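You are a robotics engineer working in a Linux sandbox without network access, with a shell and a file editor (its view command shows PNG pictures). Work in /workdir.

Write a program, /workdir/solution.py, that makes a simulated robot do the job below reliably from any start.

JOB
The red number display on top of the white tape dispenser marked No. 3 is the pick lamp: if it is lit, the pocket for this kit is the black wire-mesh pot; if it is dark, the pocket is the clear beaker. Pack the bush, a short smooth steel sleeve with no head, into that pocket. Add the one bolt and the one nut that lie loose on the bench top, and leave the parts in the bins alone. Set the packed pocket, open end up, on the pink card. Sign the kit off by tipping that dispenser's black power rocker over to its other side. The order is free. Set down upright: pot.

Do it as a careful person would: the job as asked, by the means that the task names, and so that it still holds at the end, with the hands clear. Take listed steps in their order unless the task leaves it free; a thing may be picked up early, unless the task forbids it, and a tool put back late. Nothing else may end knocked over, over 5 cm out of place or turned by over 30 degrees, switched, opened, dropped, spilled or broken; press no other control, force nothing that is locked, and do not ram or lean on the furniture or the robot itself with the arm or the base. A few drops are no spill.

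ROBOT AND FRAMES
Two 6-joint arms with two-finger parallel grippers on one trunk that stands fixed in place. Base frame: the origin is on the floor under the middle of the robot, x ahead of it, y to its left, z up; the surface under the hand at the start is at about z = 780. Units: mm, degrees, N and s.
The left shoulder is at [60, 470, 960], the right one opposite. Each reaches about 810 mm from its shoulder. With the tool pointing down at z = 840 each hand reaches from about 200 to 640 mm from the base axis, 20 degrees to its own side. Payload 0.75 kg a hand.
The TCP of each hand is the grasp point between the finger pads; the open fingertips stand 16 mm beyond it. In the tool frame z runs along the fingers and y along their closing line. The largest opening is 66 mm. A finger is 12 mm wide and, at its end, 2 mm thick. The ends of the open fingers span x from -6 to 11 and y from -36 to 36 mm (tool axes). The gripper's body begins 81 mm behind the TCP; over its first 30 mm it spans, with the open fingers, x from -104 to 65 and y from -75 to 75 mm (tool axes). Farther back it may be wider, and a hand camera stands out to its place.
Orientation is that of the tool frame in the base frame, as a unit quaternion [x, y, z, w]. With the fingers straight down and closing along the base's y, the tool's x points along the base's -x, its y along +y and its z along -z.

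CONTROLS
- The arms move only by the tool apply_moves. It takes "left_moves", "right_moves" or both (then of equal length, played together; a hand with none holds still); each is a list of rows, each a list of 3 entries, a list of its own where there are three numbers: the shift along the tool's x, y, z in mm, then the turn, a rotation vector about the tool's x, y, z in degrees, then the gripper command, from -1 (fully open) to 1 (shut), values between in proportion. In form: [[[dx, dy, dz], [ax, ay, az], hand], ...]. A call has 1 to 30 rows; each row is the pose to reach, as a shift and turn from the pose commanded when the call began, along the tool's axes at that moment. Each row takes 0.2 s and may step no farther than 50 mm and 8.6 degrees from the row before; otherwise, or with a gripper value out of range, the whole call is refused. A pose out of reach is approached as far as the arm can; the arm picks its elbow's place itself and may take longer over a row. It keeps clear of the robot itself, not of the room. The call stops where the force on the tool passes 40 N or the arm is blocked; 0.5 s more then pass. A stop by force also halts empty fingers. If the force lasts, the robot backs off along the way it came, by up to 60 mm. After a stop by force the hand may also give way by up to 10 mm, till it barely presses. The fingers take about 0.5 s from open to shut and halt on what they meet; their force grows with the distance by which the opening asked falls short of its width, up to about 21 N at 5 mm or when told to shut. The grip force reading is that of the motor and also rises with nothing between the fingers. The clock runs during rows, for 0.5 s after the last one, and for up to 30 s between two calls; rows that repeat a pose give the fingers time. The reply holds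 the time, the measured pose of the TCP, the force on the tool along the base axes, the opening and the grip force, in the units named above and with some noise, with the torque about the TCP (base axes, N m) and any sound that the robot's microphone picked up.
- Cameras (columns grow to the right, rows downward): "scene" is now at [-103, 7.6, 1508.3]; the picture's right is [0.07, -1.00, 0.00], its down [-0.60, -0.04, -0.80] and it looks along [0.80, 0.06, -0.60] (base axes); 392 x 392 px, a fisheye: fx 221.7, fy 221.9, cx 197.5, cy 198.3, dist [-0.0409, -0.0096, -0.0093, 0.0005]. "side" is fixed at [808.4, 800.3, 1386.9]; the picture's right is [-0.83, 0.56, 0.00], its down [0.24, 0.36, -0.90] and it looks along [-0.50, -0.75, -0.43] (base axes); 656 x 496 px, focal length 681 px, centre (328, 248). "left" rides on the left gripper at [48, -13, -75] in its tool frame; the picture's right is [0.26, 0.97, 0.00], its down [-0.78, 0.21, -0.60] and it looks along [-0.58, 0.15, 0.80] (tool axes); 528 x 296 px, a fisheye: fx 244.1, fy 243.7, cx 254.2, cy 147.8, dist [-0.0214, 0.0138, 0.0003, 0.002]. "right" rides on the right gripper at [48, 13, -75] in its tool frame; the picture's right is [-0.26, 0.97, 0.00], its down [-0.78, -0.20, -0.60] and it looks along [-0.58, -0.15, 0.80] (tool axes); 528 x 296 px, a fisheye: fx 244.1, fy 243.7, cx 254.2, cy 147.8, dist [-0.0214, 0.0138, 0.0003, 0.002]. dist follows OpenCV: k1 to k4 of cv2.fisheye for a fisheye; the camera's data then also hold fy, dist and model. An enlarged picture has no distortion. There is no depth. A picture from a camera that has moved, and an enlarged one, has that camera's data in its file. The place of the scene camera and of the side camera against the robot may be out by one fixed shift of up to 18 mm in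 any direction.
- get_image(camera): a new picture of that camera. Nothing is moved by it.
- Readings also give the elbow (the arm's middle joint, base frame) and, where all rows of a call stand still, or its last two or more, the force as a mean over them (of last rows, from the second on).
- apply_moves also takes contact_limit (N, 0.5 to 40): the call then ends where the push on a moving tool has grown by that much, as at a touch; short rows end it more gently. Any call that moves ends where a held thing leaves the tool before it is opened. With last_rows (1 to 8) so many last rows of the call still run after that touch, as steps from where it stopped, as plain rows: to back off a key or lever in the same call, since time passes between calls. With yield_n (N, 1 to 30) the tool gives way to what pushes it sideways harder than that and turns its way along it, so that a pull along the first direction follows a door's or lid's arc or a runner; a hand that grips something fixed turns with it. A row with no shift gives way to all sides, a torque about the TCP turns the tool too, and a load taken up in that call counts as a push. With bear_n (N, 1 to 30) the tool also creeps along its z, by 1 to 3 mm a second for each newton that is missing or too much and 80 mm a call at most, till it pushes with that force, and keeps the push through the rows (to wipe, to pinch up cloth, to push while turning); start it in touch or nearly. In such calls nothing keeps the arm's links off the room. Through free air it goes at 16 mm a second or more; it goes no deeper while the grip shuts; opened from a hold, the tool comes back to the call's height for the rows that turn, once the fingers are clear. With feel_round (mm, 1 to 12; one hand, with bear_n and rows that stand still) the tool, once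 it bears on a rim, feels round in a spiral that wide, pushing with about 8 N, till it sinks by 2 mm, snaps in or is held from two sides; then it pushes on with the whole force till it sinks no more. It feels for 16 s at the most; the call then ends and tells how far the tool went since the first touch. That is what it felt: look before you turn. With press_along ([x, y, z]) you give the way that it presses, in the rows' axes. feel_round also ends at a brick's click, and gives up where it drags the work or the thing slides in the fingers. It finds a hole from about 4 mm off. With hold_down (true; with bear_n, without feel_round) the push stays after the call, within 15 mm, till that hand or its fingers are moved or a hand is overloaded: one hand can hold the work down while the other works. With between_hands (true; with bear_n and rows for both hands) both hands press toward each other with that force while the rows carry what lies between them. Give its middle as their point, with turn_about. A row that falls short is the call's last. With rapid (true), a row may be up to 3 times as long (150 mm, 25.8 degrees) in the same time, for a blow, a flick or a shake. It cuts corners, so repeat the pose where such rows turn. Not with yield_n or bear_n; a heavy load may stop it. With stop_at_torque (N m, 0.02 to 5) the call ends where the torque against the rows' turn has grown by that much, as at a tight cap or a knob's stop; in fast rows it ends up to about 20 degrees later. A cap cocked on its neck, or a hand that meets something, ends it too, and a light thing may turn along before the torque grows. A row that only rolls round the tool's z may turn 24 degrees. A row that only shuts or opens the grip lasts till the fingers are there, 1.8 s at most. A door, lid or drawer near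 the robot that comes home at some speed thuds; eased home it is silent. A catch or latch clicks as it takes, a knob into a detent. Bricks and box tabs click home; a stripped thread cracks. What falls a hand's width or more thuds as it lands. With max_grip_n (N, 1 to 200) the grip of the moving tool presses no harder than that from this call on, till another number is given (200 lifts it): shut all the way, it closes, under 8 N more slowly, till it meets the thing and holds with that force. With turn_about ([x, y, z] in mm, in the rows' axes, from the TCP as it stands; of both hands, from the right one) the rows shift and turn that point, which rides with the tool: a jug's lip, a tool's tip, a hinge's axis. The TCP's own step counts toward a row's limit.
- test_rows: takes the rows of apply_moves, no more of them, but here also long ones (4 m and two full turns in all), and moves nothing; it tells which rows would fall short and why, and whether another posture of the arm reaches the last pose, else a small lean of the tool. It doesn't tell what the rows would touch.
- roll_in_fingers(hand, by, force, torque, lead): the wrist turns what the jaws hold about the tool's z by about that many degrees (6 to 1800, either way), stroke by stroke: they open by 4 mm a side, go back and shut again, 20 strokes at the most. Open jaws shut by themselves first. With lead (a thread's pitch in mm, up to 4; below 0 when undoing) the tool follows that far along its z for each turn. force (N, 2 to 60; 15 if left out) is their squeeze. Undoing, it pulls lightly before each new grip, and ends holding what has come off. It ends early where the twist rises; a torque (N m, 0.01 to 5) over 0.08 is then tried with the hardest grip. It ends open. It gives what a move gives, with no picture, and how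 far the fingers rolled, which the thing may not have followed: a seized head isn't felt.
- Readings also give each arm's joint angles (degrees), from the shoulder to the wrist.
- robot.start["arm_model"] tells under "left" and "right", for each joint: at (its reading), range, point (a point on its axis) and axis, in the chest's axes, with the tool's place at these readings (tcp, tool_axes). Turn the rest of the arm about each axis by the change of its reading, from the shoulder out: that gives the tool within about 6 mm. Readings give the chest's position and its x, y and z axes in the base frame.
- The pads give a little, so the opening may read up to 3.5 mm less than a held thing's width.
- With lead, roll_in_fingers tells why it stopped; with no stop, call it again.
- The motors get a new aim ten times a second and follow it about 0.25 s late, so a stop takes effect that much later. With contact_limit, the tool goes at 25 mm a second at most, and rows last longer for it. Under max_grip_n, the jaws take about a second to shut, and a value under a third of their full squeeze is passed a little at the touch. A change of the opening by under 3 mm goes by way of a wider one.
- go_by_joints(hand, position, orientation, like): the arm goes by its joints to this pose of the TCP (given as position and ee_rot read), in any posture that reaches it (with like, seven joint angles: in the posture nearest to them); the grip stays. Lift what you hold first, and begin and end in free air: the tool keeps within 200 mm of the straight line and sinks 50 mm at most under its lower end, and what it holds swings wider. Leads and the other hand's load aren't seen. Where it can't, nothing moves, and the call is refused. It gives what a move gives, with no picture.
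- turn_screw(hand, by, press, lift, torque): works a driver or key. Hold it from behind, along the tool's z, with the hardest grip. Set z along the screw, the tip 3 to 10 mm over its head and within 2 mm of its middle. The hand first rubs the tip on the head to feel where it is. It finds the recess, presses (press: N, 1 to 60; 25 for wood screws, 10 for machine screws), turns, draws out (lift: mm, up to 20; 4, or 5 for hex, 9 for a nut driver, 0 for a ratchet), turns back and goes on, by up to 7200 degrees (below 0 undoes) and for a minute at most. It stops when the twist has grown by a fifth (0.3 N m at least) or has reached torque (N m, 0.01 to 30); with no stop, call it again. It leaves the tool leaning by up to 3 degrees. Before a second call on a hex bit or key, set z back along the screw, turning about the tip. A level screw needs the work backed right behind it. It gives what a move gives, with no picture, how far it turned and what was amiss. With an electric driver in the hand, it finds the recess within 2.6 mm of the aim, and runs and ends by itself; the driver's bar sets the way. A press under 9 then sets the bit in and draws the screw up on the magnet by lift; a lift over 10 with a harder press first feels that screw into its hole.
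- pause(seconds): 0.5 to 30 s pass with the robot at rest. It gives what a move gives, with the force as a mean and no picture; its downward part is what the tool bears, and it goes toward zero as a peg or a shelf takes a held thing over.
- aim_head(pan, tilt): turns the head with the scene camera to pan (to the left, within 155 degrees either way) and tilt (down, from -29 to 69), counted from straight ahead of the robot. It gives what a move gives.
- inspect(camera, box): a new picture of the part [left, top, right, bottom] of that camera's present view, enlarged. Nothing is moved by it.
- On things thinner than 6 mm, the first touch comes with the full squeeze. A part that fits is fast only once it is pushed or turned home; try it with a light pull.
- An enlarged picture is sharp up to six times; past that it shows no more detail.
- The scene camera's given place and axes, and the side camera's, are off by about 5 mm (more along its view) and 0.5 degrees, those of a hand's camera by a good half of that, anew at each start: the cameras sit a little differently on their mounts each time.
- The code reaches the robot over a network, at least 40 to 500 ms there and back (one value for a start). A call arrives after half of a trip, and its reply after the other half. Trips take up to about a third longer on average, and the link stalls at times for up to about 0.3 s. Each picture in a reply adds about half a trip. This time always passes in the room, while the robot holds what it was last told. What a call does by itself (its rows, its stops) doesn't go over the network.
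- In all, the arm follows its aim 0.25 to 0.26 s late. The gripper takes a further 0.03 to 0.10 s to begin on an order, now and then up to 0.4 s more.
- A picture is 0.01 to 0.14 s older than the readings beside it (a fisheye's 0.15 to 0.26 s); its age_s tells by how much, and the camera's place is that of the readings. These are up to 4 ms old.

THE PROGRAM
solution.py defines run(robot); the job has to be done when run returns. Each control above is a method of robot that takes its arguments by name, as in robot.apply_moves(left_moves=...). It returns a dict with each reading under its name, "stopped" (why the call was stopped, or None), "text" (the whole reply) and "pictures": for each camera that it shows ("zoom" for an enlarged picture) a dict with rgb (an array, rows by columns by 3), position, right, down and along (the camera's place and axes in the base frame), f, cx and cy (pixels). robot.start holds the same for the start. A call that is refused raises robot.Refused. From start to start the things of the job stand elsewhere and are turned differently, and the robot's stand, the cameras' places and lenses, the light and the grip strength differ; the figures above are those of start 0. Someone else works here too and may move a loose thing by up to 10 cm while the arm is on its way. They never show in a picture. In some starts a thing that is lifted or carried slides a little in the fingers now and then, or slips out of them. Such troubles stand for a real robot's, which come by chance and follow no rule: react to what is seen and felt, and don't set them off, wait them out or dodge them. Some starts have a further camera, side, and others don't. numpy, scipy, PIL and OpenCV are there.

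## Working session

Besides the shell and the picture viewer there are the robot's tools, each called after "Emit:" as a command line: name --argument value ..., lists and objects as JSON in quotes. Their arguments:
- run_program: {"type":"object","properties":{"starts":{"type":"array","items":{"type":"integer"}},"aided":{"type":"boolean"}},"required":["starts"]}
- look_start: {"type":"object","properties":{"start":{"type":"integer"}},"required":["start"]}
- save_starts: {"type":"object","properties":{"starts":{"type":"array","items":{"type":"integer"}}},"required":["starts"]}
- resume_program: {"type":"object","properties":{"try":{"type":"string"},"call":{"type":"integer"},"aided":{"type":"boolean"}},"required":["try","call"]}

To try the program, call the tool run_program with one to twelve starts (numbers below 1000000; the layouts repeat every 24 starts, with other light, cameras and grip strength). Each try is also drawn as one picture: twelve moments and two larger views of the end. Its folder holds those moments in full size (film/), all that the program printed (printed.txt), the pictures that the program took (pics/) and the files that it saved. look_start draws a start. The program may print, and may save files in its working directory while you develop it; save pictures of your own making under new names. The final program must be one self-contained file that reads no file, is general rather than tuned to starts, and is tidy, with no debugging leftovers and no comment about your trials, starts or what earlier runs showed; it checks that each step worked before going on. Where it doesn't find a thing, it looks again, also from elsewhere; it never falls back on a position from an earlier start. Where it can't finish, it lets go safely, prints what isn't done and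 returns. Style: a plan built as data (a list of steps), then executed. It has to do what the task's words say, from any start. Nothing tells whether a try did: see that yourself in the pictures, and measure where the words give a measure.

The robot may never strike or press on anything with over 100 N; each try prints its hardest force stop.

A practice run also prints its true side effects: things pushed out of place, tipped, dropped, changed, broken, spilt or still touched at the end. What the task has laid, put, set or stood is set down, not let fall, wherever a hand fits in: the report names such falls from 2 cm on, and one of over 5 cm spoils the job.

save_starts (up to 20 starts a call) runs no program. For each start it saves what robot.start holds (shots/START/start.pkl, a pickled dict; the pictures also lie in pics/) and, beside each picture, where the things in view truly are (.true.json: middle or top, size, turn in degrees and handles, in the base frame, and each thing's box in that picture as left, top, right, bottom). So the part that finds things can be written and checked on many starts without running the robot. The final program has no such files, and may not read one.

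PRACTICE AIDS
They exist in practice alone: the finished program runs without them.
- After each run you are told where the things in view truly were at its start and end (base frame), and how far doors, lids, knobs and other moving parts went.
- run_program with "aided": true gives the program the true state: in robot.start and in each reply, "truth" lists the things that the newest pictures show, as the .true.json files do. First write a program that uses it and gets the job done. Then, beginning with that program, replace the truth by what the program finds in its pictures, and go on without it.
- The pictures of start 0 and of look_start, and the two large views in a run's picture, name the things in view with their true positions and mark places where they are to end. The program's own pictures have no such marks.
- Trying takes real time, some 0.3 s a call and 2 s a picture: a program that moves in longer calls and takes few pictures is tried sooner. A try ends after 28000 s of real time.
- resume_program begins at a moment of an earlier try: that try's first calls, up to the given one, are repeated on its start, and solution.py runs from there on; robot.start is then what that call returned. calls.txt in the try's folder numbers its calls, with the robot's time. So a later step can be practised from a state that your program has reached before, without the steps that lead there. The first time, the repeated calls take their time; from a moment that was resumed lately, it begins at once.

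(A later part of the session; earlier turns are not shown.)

```bash
cd /workdir; ls; wc -l src/*.py; cat src/60_job.py
```

```text
data
dev
pics
runs
shots
solution.py
src
src_old
start0
view
   44 src/10_head.py
   25 src/15_things.py
  124 src/20_picture.py
   63 src/25_match.py
  149 src/30_parts.py
   52 src/32_panel.py
  225 src/40_arm.py
  295 src/50_plan.py
   23 src/52_fingers.py
   99 src/55_eyes.py
  294 src/60_job.py
 1393 total


# ---------------------------------------------------------------------------- the job

class Job:
    """Carries out the steps of a plan and keeps track of what is done."""

    def __init__(self, robot):
        self.arms = {side: Arm(robot, side) for side in SIDES}
        self.eyes = Eyes(robot, self.arms)
        self.survey, self.attempts = None, 0
        self.lit_at_first, self.pocket = None, None
        self.held = {}                      # side: the part in that hand
        self.packed, self.steel = set(), 0.0
        self.tried = defaultdict(list)      # part: the grasps used on it
        self.searches = Counter()
        self.spotted = {}                   # what a hand camera found since the last survey
        self.mirages = []

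    # Planning

    def planner(self):
        return Planner(self.arms, self.survey, self.pocket, self.tried)

    def look_over(self):
        for arm in self.arms.values():
            self.park(arm)
        known, self.spotted, self.attempts = self.spotted, {}, self.attempts + 1
        self.survey = self.eyes.survey(self.attempts - 1, known, self.mirages)
        for kind in self.held.values():
            self.survey.things.pop(kind, None)
        if self.pocket is None:
            self.lit_at_first = self.survey.lit
            self.pocket = POT if self.survey.lit else BEAKER

    def make_plan(self):
        """The steps that are left to do, as far as they can be told from a new survey."""
        blind = [side for side in SIDES if side not in self.eyes.mount_errors]
        if blind:
            return [Step("calibrate", side, CAMERA, None) for side in blind]
        self.look_over()
        at_hand = {*self.survey.things, *self.held.values(), *self.packed}
        missing = [thing for thing in (self.pocket, CARD, *KINDS) if thing not in at_hand]
        for thing in missing:
            if self.searches[thing] < 3:
                self.searches[thing] += 1
                return self.planner().search(thing, bool(self.tried[thing]))
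        if self.pocket in missing or CARD in missing:
            return []
        return self.planner().plan(self.held, not missing and self.survey.lit == self.lit_at_first)

    def execute(self, step):
        if step.action == "seek" and (step.thing in self.spotted or step.thing in self.packed):
            return
        print(f"{step.side} hand: {step.action} the {step.thing.name}")
        for side, arm in self.arms.items():
            if side != step.side:
                self.park(arm)
        getattr(self, step.action)(self.arms[step.side], step.thing, step.how)

    def undone(self):
        """What the last survey shows to be left of the job."""
        if self.survey is None:
            return ["the whole job"]
        things = self.survey.things
        left = [f"packing the {kind.name}" for kind in KINDS if kind not in self.packed or kind in things]
        if not (self.pocket in things and CARD in things and on_card(things[self.pocket].xy, things[CARD])):
            left.append(f"setting the {self.pocket.name} on the card")
        return left + ["tipping the rocker"] * (self.survey.lit == self.lit_at_first)

    # Moving about

    def travel(self, arm, pose):
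        """Goes above everything to the pose, turning the hand well clear of the bench's back."""
        if arm.pose[2] < TRAVEL - 10.0:
            arm.move(arm.chain.eased(at_height(arm.pose, TRAVEL)))
        ends = [arm.pose, arm.chain.eased(at_height(pose, max(pose[2], TRAVEL)))]
        corners = []
        if self.survey and abs(pose[3] - arm.pose[3]) > 15.0:
            corners = [shifted(end, (min(0.0, self.survey.back - 170.0 - end[0]),)) for end in ends]
        arm.move(*corners, ends[1], pose)

    def park(self, arm):
        """Clears the head's view: the empty hand goes home, a part stays low over the bench."""
        if arm.opening < 3.0:
            self.held.pop(arm.side, None)
        if arm.side in self.held:
            aside = arm.pose[:2] - 170.0 * heading(arm.chain.azimuth(arm.pose))
            aside[0] = max(aside[0], self.survey.front + 70.0)
            if arm.side == "left":
                aside[1] = min(aside[1], self.survey.rocker[1] - 40.0)
            self.travel(arm, make_pose(aside, TRAVEL, arm.chain.azimuth(aside)))
        elif distance(arm.pose, arm.home) > 30.0 or arm.pose[2] < arm.home[2] - 40.0:
            self.travel(arm, arm.home)

    def still_holds(self, arm, kind):
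        if not 0.55 * kind.grip < arm.opening < kind.grip + 9.5:
            raise Setback(f"the {kind.name} is not in the {arm.side} hand")

    # The steps

    def calibrate(self, arm, *_):
        arm.move(arm.home)
        arm.set_opening(0.0)
        self.eyes.calibrate(arm)

    def seek(self, arm, thing, xy):
        self.travel(arm, search_pose(arm.chain, xy))
        things = self.eyes.things_from_hand(arm, xy, self.survey.things)
        if thing in things:
            self.spotted = {**self.survey.things, thing: things[thing]}

    def take(self, arm, kind, grasp):
        def aimed(found):
            turn = wrapped(found.yaw - grasp.found.yaw, min(kind.period, 180.0))
            if abs(turn) > 30.0:
                raise Setback(f"the {kind.name} has been turned")
            return shifted(grasp.pose, (*(found.xy - grasp.found.xy), 0.0, turn))

        def seen(near, reach, turn):
            found = self.eyes.part_from_hand(arm, kind, near, reach, turn)
            if found is None:
                self.mirages.append((kind, grasp.found.xy))
                raise Setback(f"the {kind.name} is not where it was seen")
            return found

        self.tried[kind].append(grasp)
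        ground = BENCH + 0.12 * np.linalg.norm(grasp.pose[4:])
        arm.set_opening(grasp.opening)
        self.travel(arm, arm.chain.eased(look_pose(grasp.pose)))
        found = seen(grasp.found, 45.0, 180.0)
        arm.move(look_pose(aimed(found), 30.0))
        found = seen(found, 20.0, 15.0)
        for attempt in range(4):
            if attempt:
                arm.move(look_pose(arm.pose, 20.0), step=10.0)
            arm.settle(look_pose(aimed(found), 16.5 + ground - BENCH))
            arm.move(at_height(aimed(found), ground + 9.0), step=4.0)
            arm.touch_down(ground)
            found = self.eyes.part_from_hand(arm, kind, found, 16.0, 15.0, arm.pose[2] - ground - 1.2) or found
            along, across = np.abs(heading([arm.pose[3], arm.pose[3] + 90.0]) @ (found.xy - arm.pose[:2]))
            if along < (5.0 if kind is BUSH else 3.0) and across < min(6.0, (grasp.opening - kind.grip) / 2 - 2.0):
                break
        self.held[arm.side] = kind
        arm.set_opening(0.0, rows=4)
        self.still_holds(arm, kind)
        self.packed.discard(kind)
        arm.move(look_pose(arm.pose, 22.0), step=6.0)
        self.still_holds(arm, kind)
        arm.move(arm.chain.eased(look_pose(aimed(found))))
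        self.still_holds(arm, kind)

    def pack(self, arm, kind, place):
        cup, rim = self.pocket, BENCH + self.pocket.height
        entry = entry_pose(arm.chain, cup, place)
        self.travel(arm, arm.chain.eased(at_height(entry, TRAVEL)))
        self.still_holds(arm, kind)
        entry[:2] = self.eyes.cup_from_hand(arm, cup, place, 45.0)
        self.packed.add(kind)       # from here it can only stay in the hand, go in, or show on the bench
        arm.settle(entry)
        entry[:2] = self.eyes.cup_from_hand(arm, cup, entry[:2], 20.0)
        if distance(entry, arm.pose) > 2.0:
            arm.settle(entry)
        self.still_holds(arm, kind)
        if not arm.lower(at_height(entry, rim - (34.0 if kind is NUT else 40.0))) and arm.pose[2] > rim - 15.0:
            raise Setback(f"the {kind.name} does not go into the {cup.name}")
        self.still_holds(arm, kind)
        arm.set_opening(arm.opening + 6.0)
        arm.move(at_height(entry, rim - 22.0), step=8.0)
        arm.set_opening(0.0)
        if arm.opening > 3.0:
            raise Setback(f"the {kind.name} has stayed in the hand")
        del self.held[arm.side]
        arm.move(entry, step=12.0)

    def check(self, arm, kind, place):
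        """Looks into the pocket: a part that has gone in adds to the steel on its floor."""
        yaw = arm.chain.azimuth(place) - np.copysign(90.0, arm.chain.azimuth(place))
        mouth = arm.pose[:2] if distance(arm.pose, place) < 45.0 else place
        self.travel(arm, arm.chain.eased(make_pose(mouth + 8.0 * heading(yaw), TRAVEL, yaw, -12.0 * heading(yaw))))
        mouth = self.eyes.cup_from_hand(arm, self.pocket, mouth, 45.0)
        before, self.steel = self.steel, self.eyes.steel_inside(arm, self.pocket, mouth)
        if self.steel > before + 60.0:
            self.packed.add(kind)
        elif kind in self.packed:
            raise Setback(f"the {kind.name} does not show in the {self.pocket.name}")

    def lay(self, arm, kind, xy):
        self.travel(arm, arm.chain.eased(make_pose(xy, BENCH + 35.0, arm.chain.azimuth(xy))))
        arm.touch_down(BENCH + 8.0)
        arm.set_opening(arm.opening + 12.0)
        self.packed.discard(self.held.pop(arm.side))

    def carry(self, arm, cup, how):
        def pinch(xy, lift=0.0, hanging=False):
            return pinch_pose(arm.chain, cup, xy, how.hold, lift, hanging)

        start, *corners = how.corners
        arm.set_opening(PINCH_OPENING)
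        self.travel(arm, arm.chain.eased(pinch(start, PINCH_DEPTH + 47.0)))
        xy = self.eyes.cup_from_hand(arm, cup, start, 45.0)
        arm.settle(pinch(xy, PINCH_DEPTH + 12.0))
        xy = self.eyes.cup_from_hand(arm, cup, xy, 20.0)
        if not arm.lower(pinch(xy)):
            raise Setback(f"the fingers do not go over the {cup.name}'s rim")
        arm.set_opening(0.0)
        if not 0.9 < arm.opening < 8.0:
            arm.set_opening(PINCH_OPENING)
            raise Setback(f"the {cup.name} is not in the {arm.side} hand")
        bias, standing = xy - start, arm.pose[2]
        try:
            arm.settle(shifted(arm.pose, (0.0, 0.0, CARRY_LIFT)), within=2.5, step=6.0)
            for corner in corners:
                arm.move(pinch(corner + bias, CARRY_LIFT, True), step=14.0)
            way = self.eyes.way_to_card(cup, how.card) if how.card else None
            if way is not None and np.linalg.norm(way) < 45.0:
                bias += way
                arm.move(pinch(corners[-1] + bias, CARRY_LIFT, True), step=8.0)
            arm.move(pinch(corners[-1] + bias, 14.0, True), step=5.0)
        finally:
            self.set_down(arm, standing)
        self.park(arm)
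        xy, card = self.eyes.stands_near(cup, corners[-1])
        if how.card and not on_card(xy, card):
            raise Setback(f"the {cup.name} is not on the middle of the card")

    def set_down(self, arm, height):
        """Stands the cup that the hand holds, if it still does, on what is under it."""
        if arm.opening > 0.9:
            arm.touch_down(height + 2.0)
            arm.set_opening(PINCH_OPENING)
        arm.move(shifted(arm.pose, (0.0, 0.0, PINCH_DEPTH + 12.0)), step=10.0)

    def tip(self, arm, switch, xy):
        """Presses the rocker's raised end with the shut fingers, the hand camera above them."""
        retries = min(len(self.tried[switch]), 2)
        self.tried[switch].append(xy)
        raised = (switch.half + 0.8 * retries) * (-1.0 if self.lit_at_first else 1.0)
        azimuth = arm.chain.azimuth(xy)
        stance = arm.chain.eased(make_pose(xy, switch.top + 10.0, azimuth + np.copysign(160.0, azimuth),
                                           (30.0, -0.6 * LENS_ASIDE[arm.side])), 25)

        def poised(rocker, back, short, lift):
            pose = np.r_[rocker + (-short, raised, lift), stance[3:]]
            return shifted(pose, -tool_axes(pose) @ (-FINGER_HALF, 0.0, back))

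        def seen(near, back, short, reach):
            for share in (1.0, 1.8, 0.3):
                arm.settle(poised(near, back, share * short, 15.0), step=14.0)
                rocker, score = self.eyes.rocker_from_hand(arm, near, reach, np.arange(0.82, 1.19, 0.02))
                if score > 0.45:
                    return rocker
            raise Setback("the rocker is not where it was seen")

        rocker = np.r_[xy, switch.top]
        arm.set_opening(0.0)
        self.travel(arm, at_height(poised(rocker, 150.0, 0.0, 0.0), switch.top + 120.0))
        try:
            for back, short, reach in ((90.0, 32.0, 45.0), (35.0, 16.0, 16.0), (0.0, 22.0, 10.0)):
                rocker = seen(rocker, back, short, reach)
            arm.settle(poised(rocker, 0.0, 8.0, 12.0), step=6.0)
            closer, score = self.eyes.rocker_from_hand(arm, rocker, 5.0, [1.0])
            arm.settle(poised(closer if score > 0.25 else rocker, 0.0, 2.0, 11.0), within=1.2, step=6.0)
            for force in (4.0, 4.0, 5.0 + retries):
                arm.bear_down(force)
                if "click" in arm.heard:
                    break
        finally:
            arm.move(shifted(arm.pose, (0.0, 0.0, 15.0)), look_pose(arm.pose, 100.0), step=14.0)

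    def let_go(self, arm):
        """Lays down what the hand still holds and takes the hand away."""
        if arm.side in self.held:
            self.execute(self.planner().laying(arm.side, self.held[arm.side]))
        self.park(arm)


def run(robot):
    job = Job(robot)
    for _ in range(24):
        try:
            steps = job.make_plan()
            if not steps:
                break
            for step in steps:
                job.execute(step)
        except (Setback, robot.Refused) as setback:
            print(f"setback: {setback}")
    for arm in job.arms.values():
        try:
            job.let_go(arm)
        except (Setback, robot.Refused) as setback:
            print(f"setback: {setback}")
    print("not done: " + ", ".join(job.undone()) if job.undone() else "the kit is packed and signed off")
```

```bash
cd /workdir; cat src/40_arm.py src/15_things.py src/10_head.py
```

```text
# ---------------------------------------------------------------------------- arms

TIP = np.array([3.0, 0.0, 16.0])
FINGER_HALF, FULL_OPENING = 5.3, 66.0
LENS_ASIDE = {"right": 13.0, "left": -13.0}
STRAIGHT_DOWN = np.diag([-1.0, 1.0, -1.0])


def make_pose(xy, z, yaw, lean=(0.0, 0.0)):
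    return np.array([xy[0], xy[1], z, yaw, lean[0], lean[1]], dtype=float)


def shifted(pose, shift):
    return pose + np.pad(np.asarray(shift, dtype=float), (0, 6 - len(shift)))


def at_height(pose, z):
    return shifted(pose, (0.0, 0.0, z - pose[2]))


def turn_matrix(vector):
    return cv2.Rodrigues(np.radians(np.asarray(vector, dtype=float)))[0]


def turn_vector(matrix):
    return Rotation.from_matrix(matrix).as_rotvec(degrees=True)


def tool_axes(pose):
    return turn_matrix((pose[5], -pose[4], 0.0)) @ turn_matrix((0.0, 0.0, pose[3])) @ STRAIGHT_DOWN


def tool_frame(pose):
    axes = tool_axes(pose)
    return pose[:3] - axes @ TIP, axes


def in_short_rows(frames):
    """The tool frames, with more between them wherever one row could not make the step."""
    rows = frames[:1]
    for (tcp, axes), (next_tcp, next_axes) in zip(frames, frames[1:]):
        turn = turn_vector(next_axes @ axes.T)
        count = int(max(np.linalg.norm(next_tcp - tcp) / 45.0, np.linalg.norm(turn) / 8.0)) + 1
        for share in np.arange(1, count + 1) / count:
            rows.append((tcp + share * (next_tcp - tcp), turn_matrix(share * turn) @ axes))
    return rows


class Chain:
    """The kinematics of one arm."""

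    JOINTS = [0, 1, 3, 4, 5, 6]
    LONGEST, COMFORTABLE, SHORTEST = 566.0, 545.0, 200.0

    def __init__(self, start, side):
        model = start["arm_model"][side]
        chest, origin = np.array(start["chest axes"]).T, np.array(start["chest position"])
        self.rest = np.array(model["at"])[self.JOINTS]
        self.limits = np.array(model["range"])[self.JOINTS]
        self.points = np.array(model["point"])[self.JOINTS] @ chest.T + origin
        axes = np.array(model["axis"])[self.JOINTS] @ chest.T
        self.axes = axes / np.linalg.norm(axes, axis=1, keepdims=True)
        self.tcp = chest @ model["tcp"] + origin
        self.tool = chest @ Rotation.from_matrix(np.array(model["tool_axes"]).T).as_matrix()
        self.shoulder = self.points[1]
        self.hand_length = float((self.tcp - self.points[4]) @ self.tool[:, 2])

    def forward(self, joints):
        """The TCP, the tool's axes and the Jacobian at these joint angles."""
        turn, shift, axes, points = np.eye(3), np.zeros(3), [], []
        for axis, point, angle in zip(self.axes, self.points, joints - self.rest):
            axes.append(turn @ axis)
            points.append(turn @ point + shift)
            step = turn_matrix(axis * angle)
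            shift, turn = shift + turn @ (point - step @ point), turn @ step
        tcp, axes = turn @ self.tcp + shift, np.array(axes)
        jacobian = np.vstack([np.radians(np.cross(axes, tcp - points)).T, axes.T])
        return tcp, turn @ self.tool, jacobian

    def inverse(self, tcp, axes, joints):
        for _ in range(40):
            now, now_axes, jacobian = self.forward(joints)
            error = np.r_[tcp - now, turn_vector(axes @ now_axes.T)]
            if np.abs(error).max() < 0.01:
                return joints
            step = np.linalg.solve(jacobian.T @ jacobian + 1e-4 * np.eye(6), jacobian.T @ error)
            joints = joints + step * min(1.0, 12.0 / np.abs(step).max())
        raise Setback("a pose is out of the arm's reach")

    def torques(self, joints, force, moment):
        """What the motors exert beyond the arm's weight, given the force and moment readings."""
        _, axes, jacobian = self.forward(joints)
        turning = jacobian[3:].T
        at_wrist = np.degrees(jacobian[:3].T) - np.cross(turning, self.hand_length * axes[:, 2])
        return -np.r_[at_wrist[:3] @ force / 1000.0, turning[3:] @ moment]

    def radius(self, joints):
        return distance(self.forward(joints)[0], self.shoulder)

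    def azimuth(self, xy):
        return bearing(np.asarray(xy[:2]) - self.shoulder[:2])

    def near_yaw(self, yaw, xy):
        """The same turn of the hand, counted so that the wrist stays within its range."""
        return self.azimuth(xy) + wrapped(yaw - self.azimuth(xy))

    def stretch(self, pose):
        tcp, axes = tool_frame(pose)
        return float(np.linalg.norm(tcp - self.hand_length * axes[:, 2] - self.shoulder))

    def reaches(self, pose):
        outward = pose[4:] @ heading(self.azimuth(pose))
        return (self.SHORTEST < self.stretch(pose) < self.LONGEST and outward > -35.0
                and abs(pose[3] - self.azimuth(pose)) < 150.0)

    def eased(self, pose, most=45):
        """The pose, leant outward as far as it takes to spare the arm a full stretch."""
        outward = np.r_[0.0, 0.0, 0.0, 0.0, heading(self.azimuth(pose))]
        for lean in range(most):
            if self.stretch(pose + lean * outward) < self.COMFORTABLE:
                return pose + lean * outward
        return pose + most * outward


class Arm:
    """Moves one arm along straight lines and makes up for the give and friction of its joints."""

    GIVE = np.array([0.35, 0.365, 0.21, 1.6, 0.7, 0.0])          # degrees per N m
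    FRICTION = np.array([0.3, 2.1, 2.0, 0.09, 0.33, 0.0])        # N m

    def __init__(self, robot, side):
        self.robot, self.side = robot, side
        self.chain = Chain(robot.start, side)
        self.home = make_pose((300.0, self.chain.shoulder[1]), 1135.0, 0.0)
        self.grip = -1.0
        self.read(robot.start)

    def read(self, reply):
        self.tcp = np.array(reply[self.side + "_position"])
        self.axes = Rotation.from_quat(reply[self.side + "_ee_rot"]).as_matrix()
        self.opening = reply[self.side + "_opening"]
        angles = np.array(reply[self.side + "_joint angles"])[Chain.JOINTS]
        self.joints = self.chain.inverse(self.tcp, self.axes, angles)
        self.torques = self.chain.torques(self.joints, np.array(reply[self.side + "_ft_force"]),
                                          np.array(reply[self.side + "_moment"]))
        self.force = np.array(reply[self.side + "_ft_force"])
        self.heard = str(reply.get("heard", ""))
        fingers, tip = self.axes[:, 2], self.tcp + self.axes @ TIP
        lean = heading(bearing(fingers)) * np.degrees(np.arccos(np.clip(-fingers[2], -1.0, 1.0)))
        level = turn_matrix((-lean[1], lean[0], 0.0)) @ self.axes
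        self.pose = make_pose(tip, tip[2], self.chain.near_yaw(bearing(-level[:, 0]), tip), lean)

    def commands_through(self, poses, step):
        """Tool frames to command, beginning with the present one, that lead through the poses."""
        joints, torques, last = self.joints, self.torques, self.pose
        commands = [self.command_for(joints, torques)]
        for pose in poses:
            change = pose - last
            count = max(1.0, np.linalg.norm(change[:3]) / step, np.linalg.norm(change[3:]) / 5.0)
            for share in np.linspace(0.0, 1.0, int(np.ceil(count)) + 1)[1:]:
                onward = self.chain.inverse(*tool_frame(last + share * change), joints)
                lifting = np.array([0.0, 0.006 * (self.chain.radius(onward) - 170.0), 0.4, 0.0, 0.0, 0.0])
                torques = np.clip(torques + 30.0 * (onward - joints), -self.FRICTION - lifting, self.FRICTION)
                joints = onward
                commands.append(self.command_for(joints, torques))
            last = pose
        return commands

    def command_for(self, joints, torques):
        sag = np.array([0.0, 0.0022 * self.chain.radius(joints), 0.35, 0.0, 0.0, 0.0])
        return self.chain.forward(joints + self.GIVE * torques - sag)[:2]

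    def send(self, rows, **options):
        reply = self.robot.apply_moves(**{self.side + "_moves": rows}, **options)
        self.read(reply)
        if reply["stopped"]:
            raise Setback(f"the {self.side} arm was stopped: {reply['stopped']}")

    def move(self, *poses, step=26.0):
        commands = in_short_rows(self.commands_through(poses, step))
        commands += commands[-1:] * 2
        for first in range(0, len(commands) - 1, 30):
            origin, axes = commands[first]
            self.send([[(axes.T @ (tcp - origin)).tolist(), turn_vector(axes.T @ turn).tolist(), self.grip]
                       for tcp, turn in commands[first + 1:first + 31]])

    def settle(self, pose, within=2.0, step=10.0):
        """Moves to the pose and corrects till the readings agree with it."""
        for _ in range(3):
            self.move(pose, step=step)
            if distance(self.pose, pose) < within and abs(self.pose[2] - pose[2]) < 2.0 * within:
                return

    def bear_down(self, force):
        """Creeps straight down for a moment, pushing with this force; tells how far it sank."""
        height = self.pose[2]
        self.send([[[0.0, 0.0, 0.0], [0.0, 0.0, 0.0], self.grip]] * 8,
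                  bear_n=force, press_along=(-self.axes[2]).tolist())
        return height - self.pose[2]

    def touch_down(self, height):
        """Sinks until the hand, or what it holds, rests on a surface at about this height."""
        for _ in range(6):
            if self.bear_down(3.5) < 2.0 and self.pose[2] < height + 14.0:
                self.move(shifted(self.pose, (0.0, 0.0, 1.2)))
                return
            if self.pose[2] < height - 15.0:
                break
        raise Setback(f"the {self.side} hand did not meet the bench where it should")

    def lower(self, pose):
        """Sinks to the pose in short moves; tells whether nothing held the hand back."""
        for stage in np.linspace(self.pose, pose, int((self.pose[2] - pose[2]) / 14.0) + 2)[1:]:
            self.move(at_height(pose, stage[2]), step=4.0)
            if self.pose[2] > stage[2] + 6.0:
                return False
        return True

    def set_opening(self, opening, rows=1):
        grip = float(np.clip(1.0 - 2.0 * opening / FULL_OPENING, -1.0, 1.0))
        ramp = np.linspace(1.0 - 2.0 * min(self.opening / FULL_OPENING, 1.0), grip, rows + 1)[1:]
        self.grip = grip
        self.send([[[0.0, 0.0, 0.0], [0.0, 0.0, 0.0], float(np.clip(share, -1.0, 1.0))]
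                   for share in (*ramp, grip, grip)])

# ---------------------------------------------------------------------------- the things

Ring = namedtuple("Ring", "height radii")
Cup = namedtuple("Cup", "name radius height rim foot")
POT = Cup("pot", 40.0, 98.0, Ring(97.0, (36.6, 40.0)), Ring(6.0, (41.0,)))
BEAKER = Cup("beaker", 36.0, 95.0, Ring(95.0, (33.6, 36.4)), Ring(3.0, (22.8, 27.0)))
CUPS = (POT, BEAKER)

Kind = namedtuple("Kind", "name length grip height period")
BOLT = Kind("bolt", 58.0, 10.0, 17.0, 360.0)
BUSH = Kind("bush", 32.0, 10.0, 11.0, 180.0)
NUT = Kind("nut", 18.5, 16.0, 8.0, 60.0)
KINDS = (BOLT, BUSH, NUT)

Card = namedtuple("Card", "name size")
CARD = Card("card", (127.0, 76.0))

Switch = namedtuple("Switch", "name top half")
ROCKER = Switch("rocker", BENCH + 161.0, 6.5)

CAMERA = namedtuple("Camera", "name")("camera")

Found = namedtuple("Found", "xy yaw score")
Survey = namedtuple("Survey", "front back rocker lit things")
"""Pack a bush, a bolt and a nut into the pocket that the pick lamp names, set the pocket
on the pink card and tip the tape dispenser's power rocker.

The head camera surveys the bench, a plan is built from what it shows as a list of steps,
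and the steps are carried out under the eye of the hand cameras. Each step checks its own
result; after a failed step, and after the last one, the bench is surveyed anew.

Units are mm, degrees and N. A pose is the array [x, y, z, yaw, lean x, lean y]: the point
between the fingertips, the hand's turn about the vertical, and the angles by which the
fingers point away from straight down.
"""
from collections import Counter, defaultdict, namedtuple
from functools import lru_cache
from itertools import product

import cv2
import numpy as np
from scipy import fft, ndimage
from scipy.spatial.transform import Rotation

BENCH = 780.0
SIDES = ("right", "left")


class Setback(Exception):
    """A step did not work out, so the bench has to be surveyed again."""


def heading(degrees):
    angle = np.radians(degrees)
    return np.stack([np.cos(angle), np.sin(angle)], axis=-1)


def bearing(vector):
    return float(np.degrees(np.arctan2(vector[1], vector[0])))


def wrapped(degrees, period=360.0):
    return (degrees + period / 2) % period - period / 2


def distance(a, b):
    return float(np.hypot(a[0] - b[0], a[1] - b[1]))
```

```bash
cd /workdir; cat src/50_plan.py src/52_fingers.py src/55_eyes.py
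```

```text
# ---------------------------------------------------------------------------- planning

Post = namedtuple("Post", "xy radius top")
Grasp = namedtuple("Grasp", "cost side pose opening found")
Hold = namedtuple("Hold", "cost side round turn")
Carry = namedtuple("Carry", "hold corners card")
Step = namedtuple("Step", "action side thing how")

TRAVEL = BENCH + 145.0
LOOK_BACK = 110.0
PINCH_DEPTH, PINCH_OPENING = 25.0, 26.0
CARRY_LIFT, MOST_CUP_LEAN = 28.0, 20
ON_CARD = (26.0, 14.0)      # along and across the card, from its middle


def finger_points(opening, spare=0.0):
    """Points on one finger, from the point between the fingertips, in tool axes."""
    points = []
    for back in np.r_[0.0:20.0:4.0, 20.0:98.0:8.0]:
        near = min(FINGER_HALF + 0.17 * back + max(0.0, back - 50.0), 27.0) + spare
        far = min(FINGER_HALF + 0.37 * back, 31.0) + spare
        inner, outer = 0.1 * back - spare, min(1.0 + 0.45 * back, 27.0) + spare
        points += [(x, opening / 2 + y, -back) for x in np.linspace(-far, near, 4) for y in (inner, outer)]
    return np.array(points)


@lru_cache(maxsize=None)
def hand_points(side, opening):
    """Points on the outside of a hand, from the point between its fingertips, in tool axes."""
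    points = [point for sign in (-1, 1) for point in finger_points(opening) * (1.0, sign, 1.0)]
    lens = LENS_ASIDE[side]
    blocks = [((-26, 20), (-76, 76), (-127, -97)),
              ((20, 62), (lens - 11, lens + 11), (-110, -88)),
              ((-140, -60), (-28, 28), (-160, -112)),
              ((-60, 32), (-30, 30), (-200, -108))]
    for block in blocks:
        ticks = [np.linspace(low, high, int((high - low) / 14) + 2) for low, high in block]
        points += np.stack(np.meshgrid(*ticks), axis=-1).reshape(-1, 3).tolist()
    return np.array(points)


def posts_of(thing, found):
    """Upright cylinders that take in a cup or a part."""
    top = BENCH + thing.height
    if thing in CUPS:
        return [Post(found.xy, thing.radius, top)]
    if thing is NUT:
        return [Post(found.xy, 9.5, top)]
    spread = thing.length / 2 - 5.0
    return [Post(found.xy + along * heading(found.yaw), 10.0 if thing is BOLT else 6.0, top)
            for along in np.linspace(-spread, spread, 5)]


def clearance(side, pose, opening, posts, back):
    """The least gap between the hand and the posts or the tall things at the bench's back."""
    points = pose[:3] + hand_points(side, opening) @ tool_axes(pose).T
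    gaps = [back - points[:, 0].max()]
    for post in posts:
        beside = np.linalg.norm(points[:, :2] - post.xy, axis=1) - post.radius
        gaps.append(np.maximum(beside, points[:, 2] - post.top).min())
    return min(gaps)


def on_card(xy, card):
    return bool((np.abs(heading([card.yaw, card.yaw + 90.0]) @ (xy - card.xy)) <= ON_CARD).all())


def look_pose(pose, height=LOOK_BACK):
    """The pose drawn back along the fingers, from where the hand camera sees the work."""
    fingers = tool_axes(pose)[:, 2]
    return shifted(pose, fingers * height / fingers[2])


def search_pose(chain, xy):
    """A pose from which the hand camera sees the bench round this spot, or None."""
    azimuth = chain.azimuth(xy)
    for lean in (0.0, 15.0, 30.0, 45.0):
        pose = look_pose(make_pose(xy - 30.0 * heading(azimuth), BENCH, azimuth, lean * heading(azimuth)), 200.0)
        if chain.SHORTEST < chain.stretch(pose) < chain.COMFORTABLE:
            return pose
    return None


def part_grasp(arm, kind, found, posts, back, tried):
    """The best way for this hand to take the part, or None; ways tried before count against."""
    chain, best = arm.chain, None
    for turn in np.arange(0.0, 360.0, min(kind.period, 180.0)):
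        yaw = chain.near_yaw(found.yaw + turn, found.xy)
        repeats = sum(grasp.side == arm.side and abs(grasp.pose[3] - yaw) < 20.0
                      and distance(grasp.pose, found.xy) < 30.0 for grasp in tried)
        for pitch, roll in product((0, 10, -10, 20, -20, 30, -30, 40), (0, 7, -7, 14, -14)):
            pose = make_pose(found.xy, BENCH, yaw, pitch * heading(yaw) + roll * heading(yaw + 90))
            cost = (max(0.35 * pitch, -0.25 * pitch) + 0.7 * abs(roll) + 0.03 * abs(yaw - chain.azimuth(found.xy))
                    + 0.2 * max(0.0, chain.stretch(pose) - chain.COMFORTABLE) + 6.0 * repeats ** 2)
            if (best and cost > best.cost) or not chain.reaches(pose):
                continue
            way = np.linspace(pose, chain.eased(look_pose(pose)), 3)
            for spare, penalty in ((24.0, 0.0), (14.0, 4.0)):
                opening = kind.grip + spare
                gap = min(clearance(arm.side, stage, opening, posts, back) for stage in way)
                total = cost + penalty + 1.5 * max(0.0, 12.0 - gap)
                if gap > 1.0 and (best is None or total < best.cost):
                    best = Grasp(total, arm.side, pose, opening, found)
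    return best


def entry_pose(chain, cup, xy):
    """The pose just over the cup's mouth from which a part is lowered in, or None."""
    azimuth = chain.azimuth(xy)
    pose = chain.eased(make_pose(xy, BENCH + cup.height + 12.0, azimuth, 5.0 * heading(azimuth)), 7)
    return pose if chain.SHORTEST < chain.stretch(pose) < chain.COMFORTABLE + 5.0 else None


def pinch_pose(chain, cup, xy, hold, lift=0.0, hanging=False):
    """The pose that pinches the cup's wall on the side nearest the shoulder.

    The hand leans outward only as far as the reach asks. A cup that hangs from the fingers
    leans with them, so its foot then lies beyond the fingertips.
    """
    outward, wall = chain.azimuth(xy) + hold.round, cup.height - PINCH_DEPTH
    for lean in range(MOST_CUP_LEAN + 1):
        slant = np.radians(lean)
        inward = cup.radius - 2.0 + np.sin(slant) * (wall if hanging else -0.4 * PINCH_DEPTH)
        pose = make_pose(xy - inward * heading(outward), BENCH + wall * np.cos(slant * hanging),
                         outward + hold.turn, lean * heading(outward))
        if chain.stretch(shifted(pose, (0.0, 0.0, CARRY_LIFT))) < chain.COMFORTABLE + 0.8 * lean:
            break
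    return shifted(pose, (0.0, 0.0, lift))


def cup_hold(arm, cup, start, goal, posts, back):
    """The best way for this hand to hold the cup on its way from start to goal, or None."""
    chain, best = arm.chain, None
    for round_, turn in product((0, 25, -25, 50, -50), (90, -90)):
        hold = Hold(0.1 * abs(round_), arm.side, round_, turn)
        if best and hold.cost > best.cost:
            continue
        poses = [pinch_pose(chain, cup, start, hold), pinch_pose(chain, cup, goal, hold, hanging=True)]
        if not all(chain.reaches(shifted(pose, (0.0, 0.0, CARRY_LIFT))) for pose in poses):
            continue
        leans = [np.linalg.norm(pose[4:]) for pose in poses]
        gap = min(clearance(arm.side, pose, PINCH_OPENING, posts, back) for pose in poses)
        cost = hold.cost + 0.8 * leans[0] + 0.25 * leans[1] ** 2 + 1.5 * max(0.0, 12.0 - gap)
        if gap > 1.0 and (best is None or cost < best.cost):
            best = hold._replace(cost=cost)
    return best


def room_along(corners, posts, front):
    """The least gap between a line through these corners and the posts or the bench's edge."""
    line = np.vstack([np.linspace(a, b, 24) for a, b in zip(corners, corners[1:])])
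    gaps = np.min([line[:, 0] - front] + [np.linalg.norm(line - post.xy, axis=1) - post.radius
                                          for post in posts], axis=0)
    return gaps.min() if gaps.min() < min(gaps[0], gaps[-1]) - 1.0 else np.inf


def route(chain, start, goal, radius, posts, front):
    """A short way for a thing of this radius that passes the posts; and its cost."""
    middle, across = (start + goal) / 2, heading(bearing(goal - start) + 90.0)
    farthest = max(distance(xy, chain.shoulder) for xy in (start, goal, chain.shoulder + (480, 0, 0)))
    options = []
    for along, aside in product((0.0, -0.25, 0.25), (0, 30, -30, 60, -60, 100, -100, 140, -140)):
        corner = middle + along * (goal - start) + aside * across
        if distance(corner, chain.shoulder) <= farthest:
            squeeze = max(0.0, radius + 14.0 - room_along([start, corner, goal], posts, front))
            options.append((squeeze + 0.02 * abs(aside), [start, corner, goal]))
    return min(options, key=lambda option: option[0])


class Planner:
    """Turns a survey of the bench into the list of steps that is left to do."""

    def __init__(self, arms, survey, pocket, tried):
        self.arms, self.survey, self.pocket, self.tried = arms, survey, pocket, tried
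        self.things = dict(survey.things)
        self.steps = []

    @property
    def place(self):
        return self.things[self.pocket].xy

    @property
    def loose(self):
        return [kind for kind in KINDS if kind in self.things]

    def posts(self, without=None):
        return [post for thing, found in self.things.items() if thing not in (CARD, without)
                for post in posts_of(thing, found)]

    def shoulder_gap(self, side, xy):
        return distance(xy, self.arms[side].chain.shoulder)

    def nearest_side(self, xy):
        return min(SIDES, key=lambda side: self.shoulder_gap(side, xy))

    def packers(self, xy):
        return {side for side, arm in self.arms.items() if entry_pose(arm.chain, self.pocket, xy) is not None}

    def grasps(self, kind, sides, posts):
        grasps = (part_grasp(self.arms[side], kind, self.things[kind], posts, self.survey.back, self.tried[kind])
                  for side in sides)
        return [grasp for grasp in grasps if grasp]

    def free_places(self, room, without=None):
        """Spots on the bench, between the things that are known, with this much room round them."""
        ys, posts = [found.xy[1] for found in self.things.values()] + [0.0], self.posts(without)
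        spots = product(np.arange(self.survey.front + 65.0, self.survey.back - 150.0, 25.0),
                        np.arange(min(ys), max(ys) + 1.0, 25.0))
        return [np.array(xy) for xy in spots if all(distance(xy, post.xy) > post.radius + room for post in posts)]

    def laying(self, side, kind):
        """The step that lays a held part down, where both hands reach it if that can be."""
        def cost(xy):
            return max(self.shoulder_gap(other, xy) for other in SIDES) + 1e3 * (self.shoulder_gap(side, xy) > 530.0)

        return Step("lay", side, kind, min(self.free_places(80.0) or self.free_places(35.0), key=cost))

    def search(self, thing, handled):
        """Steps that look for a thing with the hand cameras: first where the head can't see."""
        steps, things = [], self.things
        if handled and self.pocket in things:
            steps.append(Step("check", self.nearest_side(self.place), thing, self.place))
        shadows = [things[cup].xy + 60.0 * heading(bearing(things[cup].xy)) for cup in CUPS if cup in things]
        rows = np.linspace(self.survey.front + 60.0, self.survey.back - 90.0, 3)
        sweep = [np.array([x, y]) for y in (0.0, 170.0, 340.0, -170.0, -340.0, -510.0) for x in rows]
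        for xy in shadows + sweep:
            side = self.nearest_side(xy)
            if search_pose(self.arms[side].chain, xy) is not None:
                steps.append(Step("seek", side, thing, xy))
        return steps

    def packing(self, side, kind):
        return [Step(action, side, kind, self.place) for action in ("pack", "check")]

    def add_packing(self):
        """Packs every part that one hand can bring to the pocket where it now stands."""
        while True:
            options = [(grasp, kind) for kind in self.loose
                       for grasp in self.grasps(kind, self.packers(self.place), self.posts(kind))]
            if not options:
                return
            grasp, kind = min(options, key=lambda option: option[0].cost)
            self.steps += [Step("take", grasp.side, kind, grasp), *self.packing(grasp.side, kind)]
            del self.things[kind]

    def add_carry(self):
        """Carries the pocket to the card, or to a place from where the job can go on."""
        cup, card, posts, back = self.pocket, self.things[CARD], self.posts(self.pocket), self.survey.back
        takers = [{grasp.side for grasp in self.grasps(kind, SIDES, [])} for kind in self.loose]
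        finishers = [side for side, arm in self.arms.items() if cup_hold(arm, cup, card.xy, card.xy, posts, back)]

        def work_left(xy):
            packers = self.packers(xy)
            stranded = sum(not sides & packers for sides in takers)
            if xy is card.xy:
                return 200.0 * stranded
            reach = min((self.shoulder_gap(side, xy) for side in finishers), default=0.0)
            reach = max([reach - 30.0] + [min(self.shoulder_gap(side, xy) for side in sides)
                                          for sides in takers if sides])
            return 200.0 * stranded + 40.0 + 0.5 * max(0.0, reach - 500.0) + 0.02 * distance(xy, self.place)

        goals = [xy for xy in self.free_places(cup.radius + 40.0, cup) if distance(xy, self.place) > 40.0]
        best = None
        for goal in sorted([card.xy] * (not on_card(self.place, card)) + goals, key=work_left)[:60]:
            if best and work_left(goal) > best[0]:
                break
            for arm in self.arms.values():
                hold = cup_hold(arm, cup, self.place, goal, posts, back)
                if hold:
                    detour, corners = route(arm.chain, self.place, goal, cup.radius, posts, self.survey.front)
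                    cost = work_left(goal) + hold.cost + detour
                    if best is None or cost < best[0]:
                        best = (cost, Carry(hold, corners, card if goal is card.xy else None))
        if best:
            self.steps.append(Step("carry", best[1].hold.side, cup, best[1]))
            self.things[cup] = self.things[cup]._replace(xy=best[1].corners[-1])
        return bool(best)

    def kit_done(self):
        return not self.loose and on_card(self.place, self.things[CARD])

    def plan(self, held, may_sign):
        for side, kind in held.items():
            if side not in self.packers(self.place):
                return [self.laying(side, kind)]
            self.steps += self.packing(side, kind)
        self.add_packing()
        for _ in range(3):
            if self.kit_done() or not self.add_carry():
                break
            self.add_packing()
        if may_sign and self.kit_done():
            self.steps.append(Step("tip", self.nearest_side(self.survey.rocker), ROCKER, self.survey.rocker))
        return self.steps


# ---------------------------------------------------------------------------- looking

def fingers_of(arm, length, spare=0.0):
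    """The corners of the two fingers' front parts, in the base frame."""
    points = finger_points(max(arm.opening, 0.0), spare)
    points = points[points[:, 2] >= -length]
    return [arm.pose[:3] + (points * (1.0, sign, 1.0)) @ arm.axes.T for sign in (-1, 1)]


def mount_error(picture, arm):
    """By how much a hand camera sits off its given place, in tool axes, from the shut fingers."""
    apex, error = arm.pose[:3] + arm.axes @ (FINGER_HALF, 0.0, 0.0), np.zeros(3)
    for reach in (10.0, 2.0):
        view = TopView(picture, apex, reach + 12.0, apex[2], 0.2)
        wedge = view.stencil([np.vstack(fingers_of(arm, 44.0)) - np.r_[view.centre, 0.0]], 12.0)
        shade = -np.log(view.soft[..., 1] + 10.0)
        scores = Matcher(*view.edges(), shade).scores(*outline(wedge), 0.2 * contrast(wedge, 8))
        shift = np.r_[view.peak(scores).xy - view.centre, 0.0]
        picture.position -= shift
        error += shift @ arm.axes
    return error


class Eyes:
    """Takes pictures with the head's and the hands' cameras and tells what they show."""

    HEAD_TURNS = ((0.0, 48.0), (10.0, 42.0), (-10.0, 52.0))
    SPOTS = np.array(list(product((315.0, 525.0), np.arange(-520.0, 321.0, 210.0))))

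    def __init__(self, robot, arms):
        self.robot, self.arms = robot, arms
        self.head = None
        self.mount_errors = {}

    def whole(self, camera):
        return Picture(self.robot.get_image(camera=camera)["pictures"][camera])

    def lens(self, camera):
        """An earlier picture of this camera, put where the camera now is."""
        if camera not in self.arms:
            return self.head
        start, arm = self.robot.start, self.arms[camera]
        picture = Picture(start["pictures"][camera])
        turn = arm.axes @ Rotation.from_quat(start[camera + "_ee_rot"]).as_matrix().T
        picture.position = arm.tcp + turn @ (picture.position - start[camera + "_position"])
        picture.axes = turn @ picture.axes
        return picture

    def enlarged(self, camera, xy, z, radius):
        box = self.lens(camera).box_round(np.r_[xy[:2], z], radius)
        return Picture(self.robot.inspect(camera=camera, box=box)["pictures"]["zoom"])

    def calibrate(self, arm):
        self.mount_errors[arm.side] = mount_error(self.enlarged(arm.side, arm.pose, arm.pose[2], 25.0), arm)

    def from_hand(self, arm, *area):
        """The hand camera's picture, or an area of it, with the fingers marked as in the way."""
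        picture = self.enlarged(arm.side, *area) if area else self.whole(arm.side)
        picture.position -= arm.axes @ self.mount_errors[arm.side]
        for finger in fingers_of(arm, 76.0, 1.0):
            picture.hide(finger)
        return picture

    def dispenser(self):
        """The rocker's place and whether the display is lit."""
        for camera, y in product(("scene", *SIDES), (200.0, -100.0, -400.0)):
            rough = panel_seen(self.enlarged(camera, (660.0, y), PANEL_TOP, 200.0), (660.0, y), (150.0, 200.0))
            if rough.score > 0.55:
                picture = self.enlarged(camera, rough.xy + DISPLAY / 2, PANEL_TOP, 120.0)
                rocker = panel_seen(picture, rough.xy, 15.0)
                return rocker.xy, display_lit(picture, rocker)
        raise Setback("the tape dispenser is not in sight")

    def survey(self, attempt, known, mirages):
        """What the head sees of the bench; each attempt turns it another way."""
        pan, tilt = self.HEAD_TURNS[attempt % len(self.HEAD_TURNS)]
        self.robot.aim_head(pan=pan, tilt=tilt)
        self.head = self.whole("scene")
        rocker, lit = self.dispenser()
        picture = joined([self.enlarged("scene", (410.0, y), BENCH, 175.0) for y in np.arange(-520.0, 300.0, 200.0)])
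        things = things_seen(picture, self.SPOTS, 108.0, known, mirages)
        return Survey(front_seen(picture), rocker[0] - 20.0, rocker, lit, things)

    def things_from_hand(self, arm, xy, known):
        picture = self.from_hand(arm, xy, BENCH, 150.0)
        return things_seen(picture, [xy], 95.0, known, [], SCALES[2:-3:3])

    def part_from_hand(self, arm, kind, near, reach, turn, sunk=0.0):
        """The part close to where it is expected, or None; the hand is lower than read by sunk."""
        picture = self.from_hand(arm, near.xy, BENCH + 5.0, reach + kind.length / 2 + 8.0)
        picture.position[2] -= sunk
        finds = parts_seen(picture, kind, near.xy, reach, near.yaw, turn, SCALES[::2])
        return max((found for found in finds if found.score > 0.21), default=None,
                   key=lambda found: found.score - 0.002 * distance(found.xy, near.xy))

    def cup_from_hand(self, arm, cup, near, reach):
        found = mouth_seen(self.from_hand(arm), cup, near, 110.0)
        if found.score < 0.24 or distance(found.xy, near) > reach:
            raise Setback(f"the {cup.name} is not where it was seen")
        return found.xy

    def steel_inside(self, arm, cup, mouth):
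        return steel_seen(self.from_hand(arm, mouth, BENCH, 62.0), cup, mouth)

    def rocker_from_hand(self, arm, near, reach, scales):
        return rocker_seen(self.from_hand(arm, near, near[2], reach + 35.0), near, reach, scales)

    def way_to_card(self, cup, card):
        """From the carried cup's foot to the card's middle as the head sees them, or None."""
        picture = self.enlarged("scene", card.xy, BENCH, 170.0)
        foot, card = carried_seen(picture, cup, card.xy, CARRY_LIFT), card_seen(picture, card.xy, 100.0)
        return card.xy - foot.xy if foot.score > 0.05 and card.score > 0.25 else None

    def stands_near(self, cup, xy):
        """Where the head sees the cup standing, and the card round about."""
        picture = self.enlarged("scene", xy, BENCH + 30.0, 150.0)
        found = cup_seen(picture, cup, xy, 40.0)
        if found.score < SURE[cup]:
            raise Setback(f"the {cup.name} does not stand where it was set down")
        return found.xy, card_seen(picture, xy, 60.0)
```

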